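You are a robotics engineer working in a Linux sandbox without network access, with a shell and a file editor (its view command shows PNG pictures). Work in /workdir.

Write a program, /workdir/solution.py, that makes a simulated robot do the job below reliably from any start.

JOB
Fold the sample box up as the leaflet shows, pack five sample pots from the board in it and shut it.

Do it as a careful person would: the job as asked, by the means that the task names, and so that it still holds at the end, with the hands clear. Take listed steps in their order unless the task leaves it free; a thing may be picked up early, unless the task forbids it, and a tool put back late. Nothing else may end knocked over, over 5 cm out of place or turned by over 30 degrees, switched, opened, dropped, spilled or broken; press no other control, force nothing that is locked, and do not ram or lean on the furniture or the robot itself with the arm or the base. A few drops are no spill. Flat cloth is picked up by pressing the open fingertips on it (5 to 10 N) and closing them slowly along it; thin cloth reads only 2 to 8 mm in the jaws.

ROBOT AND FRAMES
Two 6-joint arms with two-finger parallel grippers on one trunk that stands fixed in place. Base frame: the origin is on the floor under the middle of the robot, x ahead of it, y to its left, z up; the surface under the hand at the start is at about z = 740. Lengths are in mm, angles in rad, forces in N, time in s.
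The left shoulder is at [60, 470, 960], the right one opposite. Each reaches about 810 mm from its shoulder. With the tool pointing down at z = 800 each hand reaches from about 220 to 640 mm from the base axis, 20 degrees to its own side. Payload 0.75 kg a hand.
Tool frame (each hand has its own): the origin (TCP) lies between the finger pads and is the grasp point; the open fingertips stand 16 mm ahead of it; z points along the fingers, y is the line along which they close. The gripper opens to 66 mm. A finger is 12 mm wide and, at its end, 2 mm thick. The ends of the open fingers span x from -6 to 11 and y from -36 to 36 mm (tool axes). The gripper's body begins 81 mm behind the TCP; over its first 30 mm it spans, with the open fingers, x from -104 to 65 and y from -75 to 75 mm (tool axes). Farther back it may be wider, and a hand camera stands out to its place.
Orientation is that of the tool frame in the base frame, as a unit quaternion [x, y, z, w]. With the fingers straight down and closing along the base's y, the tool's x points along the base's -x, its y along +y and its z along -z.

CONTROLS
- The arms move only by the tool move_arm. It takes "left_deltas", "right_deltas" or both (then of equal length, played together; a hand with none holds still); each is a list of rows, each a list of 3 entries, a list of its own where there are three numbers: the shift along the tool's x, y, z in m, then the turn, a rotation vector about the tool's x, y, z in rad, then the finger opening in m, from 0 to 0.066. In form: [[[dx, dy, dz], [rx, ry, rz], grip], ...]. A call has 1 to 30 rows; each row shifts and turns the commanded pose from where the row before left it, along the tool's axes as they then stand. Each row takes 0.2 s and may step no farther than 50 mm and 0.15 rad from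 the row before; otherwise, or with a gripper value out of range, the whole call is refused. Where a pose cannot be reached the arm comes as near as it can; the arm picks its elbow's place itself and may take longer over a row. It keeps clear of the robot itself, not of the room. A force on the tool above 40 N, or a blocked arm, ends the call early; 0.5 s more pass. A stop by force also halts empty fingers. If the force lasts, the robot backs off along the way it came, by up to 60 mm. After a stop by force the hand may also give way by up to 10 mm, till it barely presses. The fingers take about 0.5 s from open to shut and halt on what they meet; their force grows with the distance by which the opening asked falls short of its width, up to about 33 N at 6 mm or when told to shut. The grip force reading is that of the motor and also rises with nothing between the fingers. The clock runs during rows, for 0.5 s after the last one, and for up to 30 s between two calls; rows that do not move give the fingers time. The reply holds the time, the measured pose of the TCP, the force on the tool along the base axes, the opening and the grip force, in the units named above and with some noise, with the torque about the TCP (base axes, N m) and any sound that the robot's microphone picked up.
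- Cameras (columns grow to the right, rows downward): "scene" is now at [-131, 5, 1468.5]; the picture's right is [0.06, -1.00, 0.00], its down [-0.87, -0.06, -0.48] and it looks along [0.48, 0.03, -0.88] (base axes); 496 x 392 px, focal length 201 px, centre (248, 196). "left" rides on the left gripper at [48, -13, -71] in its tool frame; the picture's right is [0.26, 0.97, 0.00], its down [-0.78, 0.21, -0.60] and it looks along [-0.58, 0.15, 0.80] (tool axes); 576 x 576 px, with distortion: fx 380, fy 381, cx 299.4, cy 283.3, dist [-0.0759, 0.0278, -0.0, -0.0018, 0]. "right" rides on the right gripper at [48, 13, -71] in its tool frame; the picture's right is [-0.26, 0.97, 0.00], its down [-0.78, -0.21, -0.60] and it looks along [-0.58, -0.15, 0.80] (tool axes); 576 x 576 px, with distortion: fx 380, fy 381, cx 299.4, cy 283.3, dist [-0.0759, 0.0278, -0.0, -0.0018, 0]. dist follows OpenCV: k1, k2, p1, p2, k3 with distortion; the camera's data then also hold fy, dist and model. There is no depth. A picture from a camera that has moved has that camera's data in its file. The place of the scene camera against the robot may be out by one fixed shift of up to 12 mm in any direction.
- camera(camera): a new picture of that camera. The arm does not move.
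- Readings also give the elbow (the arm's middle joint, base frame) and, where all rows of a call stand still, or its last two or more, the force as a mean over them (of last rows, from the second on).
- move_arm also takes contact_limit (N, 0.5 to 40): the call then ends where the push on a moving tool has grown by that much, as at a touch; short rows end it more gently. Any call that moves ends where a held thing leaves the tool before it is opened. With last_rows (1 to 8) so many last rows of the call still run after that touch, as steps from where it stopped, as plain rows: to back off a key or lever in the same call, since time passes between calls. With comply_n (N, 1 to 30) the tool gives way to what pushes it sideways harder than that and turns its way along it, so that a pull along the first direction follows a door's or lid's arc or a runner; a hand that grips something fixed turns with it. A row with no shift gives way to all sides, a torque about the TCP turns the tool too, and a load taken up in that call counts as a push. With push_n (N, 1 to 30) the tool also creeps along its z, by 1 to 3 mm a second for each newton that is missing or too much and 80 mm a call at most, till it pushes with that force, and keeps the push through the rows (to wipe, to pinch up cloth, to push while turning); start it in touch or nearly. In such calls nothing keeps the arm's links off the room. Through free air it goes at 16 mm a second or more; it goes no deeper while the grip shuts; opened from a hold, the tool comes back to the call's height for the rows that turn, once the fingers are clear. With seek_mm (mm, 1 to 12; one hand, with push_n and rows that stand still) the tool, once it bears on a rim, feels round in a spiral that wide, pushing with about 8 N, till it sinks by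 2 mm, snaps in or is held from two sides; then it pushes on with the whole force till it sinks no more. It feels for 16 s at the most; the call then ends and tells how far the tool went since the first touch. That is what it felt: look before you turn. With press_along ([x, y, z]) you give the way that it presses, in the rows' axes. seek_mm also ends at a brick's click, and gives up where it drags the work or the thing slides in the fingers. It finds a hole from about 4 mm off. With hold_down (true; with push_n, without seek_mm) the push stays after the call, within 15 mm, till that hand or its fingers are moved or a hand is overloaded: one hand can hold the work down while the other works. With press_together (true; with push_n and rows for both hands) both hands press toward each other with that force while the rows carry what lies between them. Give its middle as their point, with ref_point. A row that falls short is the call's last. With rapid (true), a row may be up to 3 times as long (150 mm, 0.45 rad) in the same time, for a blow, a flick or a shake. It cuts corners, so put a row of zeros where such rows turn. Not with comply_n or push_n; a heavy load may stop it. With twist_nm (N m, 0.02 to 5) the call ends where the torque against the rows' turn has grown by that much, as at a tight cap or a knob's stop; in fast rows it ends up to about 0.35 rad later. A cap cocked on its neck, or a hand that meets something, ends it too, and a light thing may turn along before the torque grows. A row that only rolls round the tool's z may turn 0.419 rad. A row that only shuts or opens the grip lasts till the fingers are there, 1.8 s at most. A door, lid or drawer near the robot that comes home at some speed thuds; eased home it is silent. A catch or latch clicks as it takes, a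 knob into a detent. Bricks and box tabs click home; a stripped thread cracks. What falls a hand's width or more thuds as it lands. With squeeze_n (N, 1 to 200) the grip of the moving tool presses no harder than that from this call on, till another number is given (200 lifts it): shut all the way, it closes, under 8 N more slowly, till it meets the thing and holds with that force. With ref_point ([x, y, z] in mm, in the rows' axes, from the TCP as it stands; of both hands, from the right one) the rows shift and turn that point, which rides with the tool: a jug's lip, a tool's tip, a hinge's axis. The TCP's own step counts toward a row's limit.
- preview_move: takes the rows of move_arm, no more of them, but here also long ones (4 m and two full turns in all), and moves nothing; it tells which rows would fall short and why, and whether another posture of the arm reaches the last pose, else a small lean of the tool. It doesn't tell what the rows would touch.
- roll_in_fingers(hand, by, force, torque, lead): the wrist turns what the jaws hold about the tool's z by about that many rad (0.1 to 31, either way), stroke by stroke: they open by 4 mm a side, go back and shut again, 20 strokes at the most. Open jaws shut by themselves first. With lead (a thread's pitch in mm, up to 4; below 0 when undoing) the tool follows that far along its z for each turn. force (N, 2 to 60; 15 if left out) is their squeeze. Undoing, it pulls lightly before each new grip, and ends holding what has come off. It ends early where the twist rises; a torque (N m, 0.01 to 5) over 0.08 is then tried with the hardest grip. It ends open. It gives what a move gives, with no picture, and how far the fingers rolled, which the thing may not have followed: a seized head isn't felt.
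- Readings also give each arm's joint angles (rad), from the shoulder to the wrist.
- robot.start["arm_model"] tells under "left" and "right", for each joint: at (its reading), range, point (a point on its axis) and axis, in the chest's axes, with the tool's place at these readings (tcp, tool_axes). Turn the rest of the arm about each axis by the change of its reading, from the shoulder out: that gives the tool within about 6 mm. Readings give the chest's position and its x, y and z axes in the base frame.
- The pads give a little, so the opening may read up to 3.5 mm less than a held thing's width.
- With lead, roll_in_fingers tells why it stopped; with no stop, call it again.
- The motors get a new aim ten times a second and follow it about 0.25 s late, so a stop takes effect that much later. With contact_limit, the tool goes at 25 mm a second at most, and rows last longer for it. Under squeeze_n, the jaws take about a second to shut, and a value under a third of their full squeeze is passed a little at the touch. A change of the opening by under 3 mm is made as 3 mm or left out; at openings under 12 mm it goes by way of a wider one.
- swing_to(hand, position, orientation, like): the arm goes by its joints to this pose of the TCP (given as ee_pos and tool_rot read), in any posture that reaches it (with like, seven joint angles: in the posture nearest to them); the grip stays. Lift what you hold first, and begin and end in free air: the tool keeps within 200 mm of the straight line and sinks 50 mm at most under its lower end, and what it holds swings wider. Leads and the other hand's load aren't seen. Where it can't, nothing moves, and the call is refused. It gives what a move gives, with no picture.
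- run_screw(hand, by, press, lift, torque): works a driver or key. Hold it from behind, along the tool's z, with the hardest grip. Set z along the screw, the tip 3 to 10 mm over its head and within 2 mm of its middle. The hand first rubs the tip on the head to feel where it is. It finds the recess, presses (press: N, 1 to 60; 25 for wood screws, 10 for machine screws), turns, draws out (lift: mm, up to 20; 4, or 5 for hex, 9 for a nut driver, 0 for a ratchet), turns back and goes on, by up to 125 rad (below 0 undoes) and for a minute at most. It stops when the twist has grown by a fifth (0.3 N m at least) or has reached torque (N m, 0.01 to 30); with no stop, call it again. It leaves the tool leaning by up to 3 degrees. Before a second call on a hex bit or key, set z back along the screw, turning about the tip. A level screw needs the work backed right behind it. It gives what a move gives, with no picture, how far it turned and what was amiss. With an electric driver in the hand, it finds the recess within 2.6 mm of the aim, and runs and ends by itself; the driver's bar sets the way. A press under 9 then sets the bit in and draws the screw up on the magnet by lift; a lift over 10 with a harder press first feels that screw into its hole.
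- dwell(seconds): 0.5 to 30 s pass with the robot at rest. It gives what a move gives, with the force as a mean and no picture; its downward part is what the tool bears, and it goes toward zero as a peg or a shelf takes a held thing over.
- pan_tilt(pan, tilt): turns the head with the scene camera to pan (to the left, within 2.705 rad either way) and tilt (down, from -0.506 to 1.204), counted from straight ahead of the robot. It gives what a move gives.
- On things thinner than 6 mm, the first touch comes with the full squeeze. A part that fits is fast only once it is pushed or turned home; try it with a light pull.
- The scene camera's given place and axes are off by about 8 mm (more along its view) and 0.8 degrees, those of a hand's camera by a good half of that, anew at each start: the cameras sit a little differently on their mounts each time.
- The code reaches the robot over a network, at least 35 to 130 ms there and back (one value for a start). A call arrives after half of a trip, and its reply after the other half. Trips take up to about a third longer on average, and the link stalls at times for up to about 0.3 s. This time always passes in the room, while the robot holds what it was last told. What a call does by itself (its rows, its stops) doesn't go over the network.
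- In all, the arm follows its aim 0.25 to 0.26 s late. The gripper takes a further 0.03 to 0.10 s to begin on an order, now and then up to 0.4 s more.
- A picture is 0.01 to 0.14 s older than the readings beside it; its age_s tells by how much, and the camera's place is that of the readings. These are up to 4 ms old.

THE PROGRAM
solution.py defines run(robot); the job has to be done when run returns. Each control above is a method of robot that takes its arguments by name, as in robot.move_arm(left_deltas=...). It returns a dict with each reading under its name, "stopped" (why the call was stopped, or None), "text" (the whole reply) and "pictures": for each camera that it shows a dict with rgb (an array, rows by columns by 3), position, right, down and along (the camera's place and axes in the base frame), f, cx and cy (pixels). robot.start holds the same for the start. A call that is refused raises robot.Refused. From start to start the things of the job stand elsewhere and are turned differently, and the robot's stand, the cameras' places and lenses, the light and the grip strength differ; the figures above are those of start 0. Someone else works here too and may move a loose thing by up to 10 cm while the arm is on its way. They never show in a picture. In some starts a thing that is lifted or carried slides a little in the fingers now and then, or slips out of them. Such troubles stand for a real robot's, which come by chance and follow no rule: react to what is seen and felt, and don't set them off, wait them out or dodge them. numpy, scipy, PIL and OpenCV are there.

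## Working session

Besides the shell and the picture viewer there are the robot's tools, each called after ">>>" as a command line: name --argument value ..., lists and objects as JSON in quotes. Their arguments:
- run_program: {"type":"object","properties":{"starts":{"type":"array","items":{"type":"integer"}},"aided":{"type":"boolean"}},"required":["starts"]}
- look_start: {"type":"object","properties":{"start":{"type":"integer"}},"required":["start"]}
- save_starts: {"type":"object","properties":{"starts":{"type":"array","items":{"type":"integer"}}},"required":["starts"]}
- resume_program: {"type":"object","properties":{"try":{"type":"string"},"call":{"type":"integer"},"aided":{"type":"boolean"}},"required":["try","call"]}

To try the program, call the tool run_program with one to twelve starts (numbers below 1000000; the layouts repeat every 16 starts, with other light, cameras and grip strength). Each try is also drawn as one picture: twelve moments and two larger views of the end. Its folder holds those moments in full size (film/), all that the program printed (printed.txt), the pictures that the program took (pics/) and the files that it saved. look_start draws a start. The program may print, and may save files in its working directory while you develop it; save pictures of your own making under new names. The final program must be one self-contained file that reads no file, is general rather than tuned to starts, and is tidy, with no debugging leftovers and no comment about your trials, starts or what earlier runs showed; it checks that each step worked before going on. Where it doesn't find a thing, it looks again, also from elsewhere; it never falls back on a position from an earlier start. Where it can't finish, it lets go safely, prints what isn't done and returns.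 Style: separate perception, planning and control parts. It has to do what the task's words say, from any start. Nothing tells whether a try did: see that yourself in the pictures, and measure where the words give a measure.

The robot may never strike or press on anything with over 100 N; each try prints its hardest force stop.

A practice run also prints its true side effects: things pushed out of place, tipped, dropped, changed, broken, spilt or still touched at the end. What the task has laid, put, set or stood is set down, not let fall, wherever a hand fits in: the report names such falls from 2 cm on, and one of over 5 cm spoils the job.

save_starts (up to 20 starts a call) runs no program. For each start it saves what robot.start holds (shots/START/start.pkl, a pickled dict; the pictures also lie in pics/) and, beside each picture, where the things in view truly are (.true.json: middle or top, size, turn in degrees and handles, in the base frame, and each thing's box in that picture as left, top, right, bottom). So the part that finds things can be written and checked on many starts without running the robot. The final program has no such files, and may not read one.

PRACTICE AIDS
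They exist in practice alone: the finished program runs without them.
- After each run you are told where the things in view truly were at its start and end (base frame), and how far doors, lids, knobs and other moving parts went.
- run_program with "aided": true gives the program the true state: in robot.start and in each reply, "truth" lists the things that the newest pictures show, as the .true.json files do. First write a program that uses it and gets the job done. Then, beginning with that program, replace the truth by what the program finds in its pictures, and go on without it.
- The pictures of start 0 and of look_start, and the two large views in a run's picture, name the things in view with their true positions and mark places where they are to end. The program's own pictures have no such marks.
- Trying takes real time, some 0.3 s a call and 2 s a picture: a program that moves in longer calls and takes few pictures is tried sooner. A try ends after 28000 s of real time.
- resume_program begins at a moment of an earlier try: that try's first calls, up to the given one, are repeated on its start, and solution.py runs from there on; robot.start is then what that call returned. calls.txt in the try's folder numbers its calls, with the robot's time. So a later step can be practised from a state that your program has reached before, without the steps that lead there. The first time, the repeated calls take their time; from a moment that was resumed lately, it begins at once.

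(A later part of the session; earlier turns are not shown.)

```bash
cd /workdir; ls; wc -l src/*.py dev/*.py; cat mk.sh o.sh; ls runs | tail -5
```

```text
cam.py
dev
edgeres.py
errfit.py
errfit2.py
fing.py
fing2.py
flatfit.py
geo_truth.py
ident.py
ident2.py
ident3.py
ident4.py
kin0.py
lay.py
mk.sh
mm.py
mont.py
mosaic.py
o.sh
pics
rect.py
runs
servo.py
shape.py
shots
solution.py
src
start0
tmp
   423 src/a_base.py
   474 src/b_vision.py
   576 src/c_plan.py
   161 src/d_control.py
   240 src/e_job.py
    56 dev/ab.py
    30 dev/collect.py
    28 dev/e1.py
     9 dev/e10.py
    24 dev/e2.py
    20 dev/e3.py
    26 dev/e4.py
    22 dev/e5.py
    15 dev/e6.py
    19 dev/e7.py
    17 dev/e8.py
    19 dev/e9.py
   104 dev/h.py
   131 dev/lib0.py
   110 dev/lib1.py
    18 dev/x1.py
    36 dev/x2.py
     6 dev/x3.py
    21 dev/x4.py
  2585 total
#!/bin/bash
cd /workdir; cat src/a_base.py src/b_vision.py src/c_plan.py src/d_control.py src/e_job.py dev/h.py "$@" > solution.py; python -c "exec(open('solution.py').read())"
#!/bin/bash
cd /workdir; n=$(ls runs | tail -1 | cut -c1-3); for d in runs/${n}_*; do echo "## $d"; sed -n '/^resume/,$p;' $d/out.txt | grep . -q && sed -n '/^resume/,$p' $d/out.txt | cut -c1-${W:-170} || cut -c1-${W:-170} $d/out.txt; done | grep -v "${X:-^$}"
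053_start7
054_start7
055_start7
056_start7
057_start7
```

```bash
cd /workdir; cat src/a_base.py
```

```text
"""Fold a roll-end sample box, pack five pots in it and shut it.

Parts: geometry, models (arms, hands, box), perception, planning, control, and the job itself.
Lengths are in mm. Joint angles are in rad, all other angles in degrees. The box frame has its origin on the table
under the middle of the base panel, Y toward the lid and X to the right as seen from the front wall.
"""
import functools
import itertools
import re
from dataclasses import dataclass, field, replace

import cv2
import numpy as np
from scipy.ndimage import map_coordinates
from scipy.sparse import coo_matrix
from scipy.sparse.csgraph import dijkstra
from scipy.spatial.distance import cdist
from scipy.spatial.transform import Rotation, Slerp


class Trouble(Exception):
    """A step cannot go on as it was planned."""


# ======================================================================================================================
# Geometry
# ======================================================================================================================

X, Y, Z = np.eye(3)


def sind(angle):
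    return np.sin(np.radians(angle))


def cosd(angle):
    return np.cos(np.radians(angle))


def unit(v):
    v = np.asarray(v, float)
    return v / np.maximum(np.linalg.norm(v, axis=-1, keepdims=True), 1e-12)


def spin(axis, angle):
    """Rotation matrices about coordinate axis 0, 1 or 2 for any array of angles in rad."""
    angle = np.asarray(angle, float)
    i, j = (axis + 1) % 3, (axis + 2) % 3
    rot = np.zeros(angle.shape + (3, 3))
    rot[..., axis, axis] = 1
    rot[..., i, i] = rot[..., j, j] = np.cos(angle)
    rot[..., j, i] = np.sin(angle)
    rot[..., i, j] = -rot[..., j, i]
    return rot


def turn(axis, degrees):
    return spin(axis, np.radians(degrees))


def from_rotvec(v):
    return cv2.Rodrigues(np.asarray(v, float))[0]


def to_rotvec(rot):
    return Rotation.from_matrix(rot).as_rotvec()


def rotate(rot, v):
    return (rot @ np.asarray(v, float)[..., None])[..., 0]


def wrap(degrees):
    return (degrees + 180.0) % 360.0 - 180.0


def vectors(x, y, z):
    return np.stack(np.broadcast_arrays(x, y, z), axis=-1).astype(float)


def ramp(start, end, step):
    """Even values after start, up to and with end, at most step apart."""
    start, end = np.asarray(start, float), np.asarray(end, float)
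    count = max(1, int(np.ceil(np.linalg.norm(end - start) / step)))
    return np.linspace(start, end, count + 1)[1:]


def polyline(points, step):
    points = np.asarray(points, float)
    return np.concatenate([points[:1]] + [ramp(a, b, step) for a, b in zip(points, points[1:])])


@dataclass
class Frame:
    origin: np.ndarray
    rot: np.ndarray

    @staticmethod
    def flat(x, y, yaw, z=0.0):
        return Frame(np.array([x, y, z], float), turn(2, yaw))

    @staticmethod
    def of_step(step):
        """The frame that is shifted by the first three numbers and turned by the last three."""
        return Frame(np.array(step[:3], float), from_rotvec(np.radians(step[3:])))

    def __matmul__(self, inner):
        return Frame(self.out(inner.origin), self.rot @ inner.rot)

    def inverse(self):
        return Frame(self.into(np.zeros(3)), self.rot.T)

    def out(self, points):
        return np.asarray(points, float) @ self.rot.T + self.origin

    def into(self, points):
        return (np.asarray(points, float) - self.origin) @ self.rot


@dataclass
class Solid:
    """A block whose upright edges may be rounded off, up to a cylinder."""
    frame: Frame
    half: tuple
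    rounding: float = 0.0

    def distance(self, points):
        beyond = np.abs(self.frame.into(points)) - self.half
        flat = beyond[..., :2] + self.rounding
        side = np.hypot(*np.moveaxis(np.maximum(flat, 0), -1, 0)) + np.minimum(flat.max(-1), 0) - self.rounding
        top = beyond[..., 2]
        return np.hypot(np.maximum(side, 0), np.maximum(top, 0)) + np.minimum(np.maximum(side, top), 0)

    def hides(self, eye, points, margin=0.0):
        start = self.frame.into(eye)
        ray = self.frame.into(points) - start + 1e-9
        half = np.add(self.half, margin)
        one, other = (-half - start) / ray, (half - start) / ray
        return np.maximum(np.minimum(one, other).max(-1), 0) < np.minimum(np.maximum(one, other).min(-1), 1)


# ======================================================================================================================
# Models: arms and hands
# ======================================================================================================================

HANDS = ('left', 'right')
OTHER = {'left': 'right', 'right': 'left'}
TABLE_Z = 740.0
SHOULDER = {'left': np.array([60.0, 470.0, 960.0]), 'right': np.array([60.0, -470.0, 960.0])}
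UPPER_ARM, FOREARM, WRIST_TO_TCP = np.array([59.5, 0.0, 300.0]), 300.0, 199.8
JOINT_RANGE = np.array([[-3.054, 3.054], [-1.815, 1.2217], [0.3, 3.107], [-3.054, 3.054], [0.25, 2.199], [-3.054, 3.054]])
JOINT_STIFFNESS = np.array([75.0, 262.0, 330.0, 70.0, 145.0, 18.0])
FULL_GAP, TIP_AHEAD = 66.0, 16.0
TABLE = Solid(Frame.flat(510, 200, 0, TABLE_Z), (290, 500, 100))
PLINTH = Solid(Frame.flat(-67, 0, 0, 805), (250, 700, 33))


class Arm:
    """Where the links of one arm are, for an array of joint angles."""

    def __init__(self, hand, q):
        q = np.asarray(q, float)
        waist = spin(2, q[..., 0])
        upper = waist @ spin(1, q[..., 1])
        fore = upper @ spin(1, q[..., 2])
        rolled = fore @ spin(2, q[..., 3])
        self.rot = rolled @ spin(1, q[..., 4]) @ spin(2, q[..., 5])
        self.shoulder = np.broadcast_to(SHOULDER[hand], q.shape[:-1] + (3,))
        self.elbow = self.shoulder + upper @ UPPER_ARM
        self.wrist = self.elbow + fore[..., 2] * FOREARM
        self.tcp = self.wrist + self.rot[..., 2] * WRIST_TO_TCP
        self.axes = np.stack([waist[..., 2], waist[..., 1], waist[..., 1], fore[..., 2], rolled[..., 1],
                              self.rot[..., 2]], axis=-2)
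        self.pivots = np.stack([self.shoulder] * 2 + [self.elbow] + [self.wrist] * 3, axis=-2)

    def torques(self, point, force):
        """Joint torques in N m that go with a force at a point of the hand."""
        levers = np.cross(self.axes, point[..., None, :] - self.pivots)
        return (levers * np.asarray(force, float)[..., None, :]).sum(-1) / 1000

    def weight_torques(self):
        fore = self.wrist - self.elbow
        masses = [(0.8, self.shoulder + 0.75 * (self.elbow - self.shoulder), 1), (0.35, self.elbow + 0.35 * fore, 2),
                  (0.42, self.elbow + 0.83 * fore, 3), (0.12, self.wrist + 46 * self.rot[..., 2], 4),
                  (0.75, self.wrist + self.rot @ np.array([-10.0, 0.0, 110.0]), 5)]
        return sum(self.torques(place, -9.81 * mass * Z) * (np.arange(6) <= last) for mass, place, last in masses)

    def balls(self, gap):
        """Centres of the balls that cover fingers, hand and forearm, in the order of BALL_RADII."""
        hand = hand_balls(gap) @ np.swapaxes(self.rot, -1, -2) + self.tcp[..., None, :]
        fore = self.wrist[..., None, :] + FOREARM_BALLS[:, None] * (self.elbow - self.wrist)[..., None, :]
        return np.concatenate([hand, fore], axis=-2)


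def solve_arm(hand, tcp, rot):
    """Joint angles for tool poses, elbow up and wrist bent down. Beyond its length the arm is stretched out."""
    x, y, z = np.moveaxis(tcp - rot[..., 2] * WRIST_TO_TCP - SHOULDER[hand], -1, 0)
    upper, offset = np.linalg.norm(UPPER_ARM), np.arctan2(UPPER_ARM[0], UPPER_ARM[2])
    cosine = np.clip((x * x + y * y + z * z - upper ** 2 - FOREARM ** 2) / (2 * upper * FOREARM), -1, 1)
    bend = np.arccos(cosine)
    waist = np.arctan2(y, x)
    shoulder = np.arctan2(np.hypot(x, y), z) - np.arctan2(FOREARM * np.sin(bend), upper + FOREARM * cosine) - offset
    wrist = np.swapaxes(spin(2, waist) @ spin(1, shoulder + bend + offset), -1, -2) @ rot
    return np.stack([waist, shoulder, bend + offset, np.arctan2(wrist[..., 1, 2], wrist[..., 0, 2]),
                     np.arccos(np.clip(wrist[..., 2, 2], -1, 1)), np.arctan2(wrist[..., 2, 1], -wrist[..., 2, 0])], -1)


def cover_hand():
    """Balls (x, y, z, radius) in the tool frame, for shut fingers, and the finger that each one rides on."""
    finger = [(x, y, z, r) for xs, y, z, r in [((1, 7), 1.7, 13, 2.6), ((-1, 9), 4, 4, 4), ((-3, 10), 6, -6, 6),
                                               ((-5, 12), 9, -18, 8), ((-10, 3, 16), 13, -33, 10),
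                                               ((-16, 2, 19), 16, -48, 12), ((-10, 10), 17, -64, 12)] for x in xs]
    body = [(x, y, -85, 13) for x in (-9, 9) for y in (-64, -43, -21, 0, 21, 43, 64)]
    body += [(x, y, z, 20) for x in (-19, -2) for y in (-13, 13) for z in (-110, -135)]
    body += [(x, y, z, 17) for x, z in ((-97, -113), (-76, -121), (-50, -118)) for y in (-9, 9)]
    body += [(x, y, -84, 14) for x in (32, 52) for y in (-13, 13)]
    body += [(-3, 0, z, 40) for z in (-165, -195)]
    balls = [(x, side * y, z, r) for side in (-1, 1) for x, y, z, r in finger] + body
    return np.array(balls, float), np.repeat([-1.0, 1.0, 0.0], [len(finger), len(finger), len(body)])


HAND_BALLS, BALL_SIDES = cover_hand()
FOREARM_BALLS = np.linspace(0.15, 0.9, 6)
BALL_RADII = np.r_[HAND_BALLS[:, 3], np.full(len(FOREARM_BALLS), 36.0)]
ON_FINGER = np.r_[BALL_SIDES != 0, np.zeros(len(FOREARM_BALLS), bool)]


def hand_balls(gap):
    return HAND_BALLS[:, :3] + np.multiply.outer(np.asarray(gap, float) / 2, BALL_SIDES)[..., None] * Y


def hand_rot(heading=0.0, tilt=0.0, lean=0.0, flip=1):
    """Fingers down, closing along the heading; the wrist tilts toward the heading and leans to the left of it.

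    The finger at flip * y of the tool is the one that lies ahead."""
    upright = np.array([[0.0, flip, 0.0], [flip, 0.0, 0.0], [0.0, 0.0, -1.0]])
    return turn(2, heading) @ turn(1, tilt) @ turn(0, -np.asarray(lean, float)) @ upright


def fingertip(rot, side=0, gap=0.0):
    """In the tool frame, the lowest point of one finger's end (side +-1) or the point between the two (side 0)."""
    return vectors(4 - 5 * np.clip(10 * rot[..., 2, 0], -1, 1), np.multiply(side, gap) / 2, TIP_AHEAD)


@dataclass
class Stroke:
    """Poses of a hand in a row, with the finger gap, the opening to ask for, and the force to exert at the tip."""
    tcp: np.ndarray
    rot: np.ndarray
    tip: np.ndarray
    gap: np.ndarray
    grip: np.ndarray
    force: np.ndarray

    @staticmethod
    def of_tip(points, rot, gap=0.0, side=0, grip=None, force=(0, 0, 0)):
        points, rot = np.atleast_2d(np.asarray(points, float)), np.asarray(rot, float).reshape(-1, 3, 3)
        count = max(len(points), len(rot), np.size(gap), np.size(grip), len(np.atleast_2d(force)))
        rot, gap = np.broadcast_to(rot, (count, 3, 3)), np.broadcast_to(np.asarray(gap, float), count)
        points = np.broadcast_to(points, (count, 3))
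        grip = np.clip(np.broadcast_to(gap if grip is None else grip, count), 0, FULL_GAP)
        return Stroke(points - rotate(rot, fingertip(rot, side, gap)), rot, points, gap, grip,
                      np.broadcast_to(np.asarray(force, float), (count, 3)))

    def __len__(self):
        return len(self.tcp)

    def __add__(self, other):
        return Stroke(*(np.concatenate(pair) for pair in zip(vars(self).values(), vars(other).values())))

    def __getitem__(self, rows):
        rows = [rows] if np.isscalar(rows) else rows
        return Stroke(*(part[rows] for part in vars(self).values()))

    def placed(self, frame):
        return Stroke(frame.out(self.tcp), frame.rot @ self.rot, frame.out(self.tip), self.gap, self.grip,
                      self.force @ frame.rot.T)

    def shifted(self, by):
        return replace(self, tcp=self.tcp + by, tip=self.tip + by)

    def turned(self, rot):
        """The same way of the tip, with the hand turned about it."""
        return replace(self, tcp=self.tip + (self.tcp - self.tip) @ rot.T, rot=rot @ self.rot)

    def onward(self, by, step):
        """A straight move on from the last pose."""
        shifts = ramp(np.zeros(3), by, step)
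        return self[[-1] * len(shifts)].shifted(shifts)

    def pushing(self, force):
        return replace(self, force=np.broadcast_to(np.asarray(force, float), self.force.shape))

    def opened(self, gap):
        return replace(self, gap=np.full(len(self), float(gap)), grip=np.full(len(self), float(gap)))


# ======================================================================================================================
# Models: the box and the things around it
# ======================================================================================================================

CARD = 3.0
POT_RADIUS, POT_HEIGHT, POT_LID, POT_COUNT = 21.0, 25.0, 9.0, 5
BOARD_HALF = (80.0, 120.0, 4.5)
LEAFLET_SHEET = np.array([(-210, -96.5, 0), (210, -96.5, 0), (210, 40, 265), (-210, 40, 265)])
TAB_SPAN, TAB_LENGTH, SLOT_SPAN, SLOT_ROW = (39, 72), 2.8, (38, 74), (-69.5, -65.5)


@dataclass
class Panel:
    """A panel of the flat blank: its outline, the middle of its crease, and the heading from it to its parent."""
    parent: str
    crease: tuple
    heading: float
    outline: list

    def __post_init__(self):
        self.outline = np.array(self.outline, float)
        self.frame = Frame.flat(*self.crease, self.heading)
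        self.length = -self.frame.into(vectors(*self.outline.T, 0))[:, 0].min()

    def mirrored(self):
        return Panel(self.parent.replace('right', 'left'), (-self.crease[0], self.crease[1]), 180 - self.heading,
                     self.outline[::-1] * (-1, 1))

    def folded(self, angle):
        """The move that takes the flat panel to this angle against its parent."""
        hinge = self.frame.origin + Z * CARD / 2
        rot = self.frame.rot @ turn(1, angle) @ self.frame.rot.T
        return Frame(hinge - rot @ hinge, rot)


def cut_blank():
    def both(half):
        return half + [(-x, y) for x, y in half[::-1]]

    panels = {
        'base': Panel('', (0, 0), 0, both([(101.5, -74), (101.5, 74)])),
        'right side': Panel('base', (101.5, 0), 180, [(101.5, -70.7), (150.8, -70.7), (150.8, 70.8), (101.5, 70.8)]),
        'right front ear': Panel('right side', (126, -70.7), 90,
                                 [(104.2, -70.7), (104.2, -129.8), (139, -129.8), (148.7, -110), (148.7, -70.7)]),
        'right back ear': Panel('right side', (126, 70.8), -90,
                                [(103.5, 70.8), (148.5, 70.8), (148.5, 108.5), (138.5, 128.6), (103.5, 128.6)]),
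        'front wall': Panel('base', (0, -74), 90, both([(102.4, -123.4), (102.4, -74)])),
        'wall top': Panel('front wall', (0, -123.4), 90, both([(98.3, -130.1), (98.5, -123.4)])),
        'inner wall': Panel('wall top', (0, -130.1), 90, both([(96.7, -175.6), (98.3, -130.1)])),
        'back wall': Panel('base', (0, 74), -90, both([(101.3, 74), (101.3, 123.2)])),
        'lid': Panel('back wall', (0, 123.2), -90, both([(96.8, 123.2), (96.8, 261.2)])),
        'right lid wing': Panel('lid', (96.8, 207), 180, [(96.8, 129), (106.5, 133), (115.8, 140.7), (125.7, 153.5),
                                                          (136.4, 174.6), (136.4, 239), (96.8, 253.8)]),
        'lid flap': Panel('lid', (0, 261.5), -90, both([(90.8, 261.5), (79.3, 300)])),
    }
    panels.update({name.replace('right', 'left'): p.mirrored() for name, p in panels.items() if 'right' in name})
    return panels


PANELS = cut_blank()


@dataclass
class Box:
    x: float
    y: float
    yaw: float
    angles: dict = field(default_factory=lambda: dict.fromkeys(list(PANELS)[1:], 0.0))

    @property
    def frame(self):
        return on_table(self.place)

    @property
    def place(self):
        return np.array([self.x, self.y, self.yaw])

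    def at(self, place):
        return Box(*map(float, place), dict(self.angles))

    def bent(self, angles):
        return Box(self.x, self.y, self.yaw, {**self.angles, **angles})

    def panel_frames(self):
        """For each panel, the frame that takes its points in the flat blank to where they now are."""
        frames = {'base': self.frame}
        for name, angle in self.angles.items():
            frames[name] = frames[PANELS[name].parent] @ PANELS[name].folded(angle)
        return frames

    def solids(self):
        result = {}
        for name, frame in self.panel_frames().items():
            low, high = PANELS[name].outline.min(0), PANELS[name].outline.max(0)
            result[name] = Solid(frame @ Frame.flat(*(low + high) / 2, 0, CARD / 2), (*(high - low) / 2, CARD / 2))
        return result

    def raised_solids(self):
        return {name: solid for name, solid in self.solids().items() if solid.frame.origin[2] > TABLE_Z + 1.5 * CARD}

    def rim(self, step):
        """Points along the outlines of all panels."""
        return np.concatenate([frame.out(polyline(vectors(*np.r_[PANELS[name].outline, PANELS[name].outline[:1]].T,
                                                          CARD / 2), step)[1:])
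                               for name, frame in self.panel_frames().items()])


def on_table(place):
    return Frame.flat(*place, TABLE_Z)


def board_solid(place):
    return Solid(on_table(place) @ Frame.flat(0, 0, 0, BOARD_HALF[2]), BOARD_HALF)


def leaflet_solids(place):
    """The leaning sheet and the plate that it stands on."""
    (half, foot, _), (_, top, height) = LEAFLET_SHEET[1:3]
    sheet = Frame(np.array([0, (foot + top) / 2, height / 2]), turn(0, np.degrees(np.arctan2(height, top - foot))))
    return [Solid(on_table(place) @ sheet, (half, np.hypot(height, top - foot) / 2, 2)),
            Solid(on_table(place) @ Frame.flat(0, 0, 0, 10), (half, -foot, 10))]


def pot_solid(foot):
    return Solid(Frame.flat(foot[0], foot[1], 0, foot[2] + POT_HEIGHT / 2), (POT_RADIUS, POT_RADIUS, POT_HEIGHT / 2),
                 POT_RADIUS)
```

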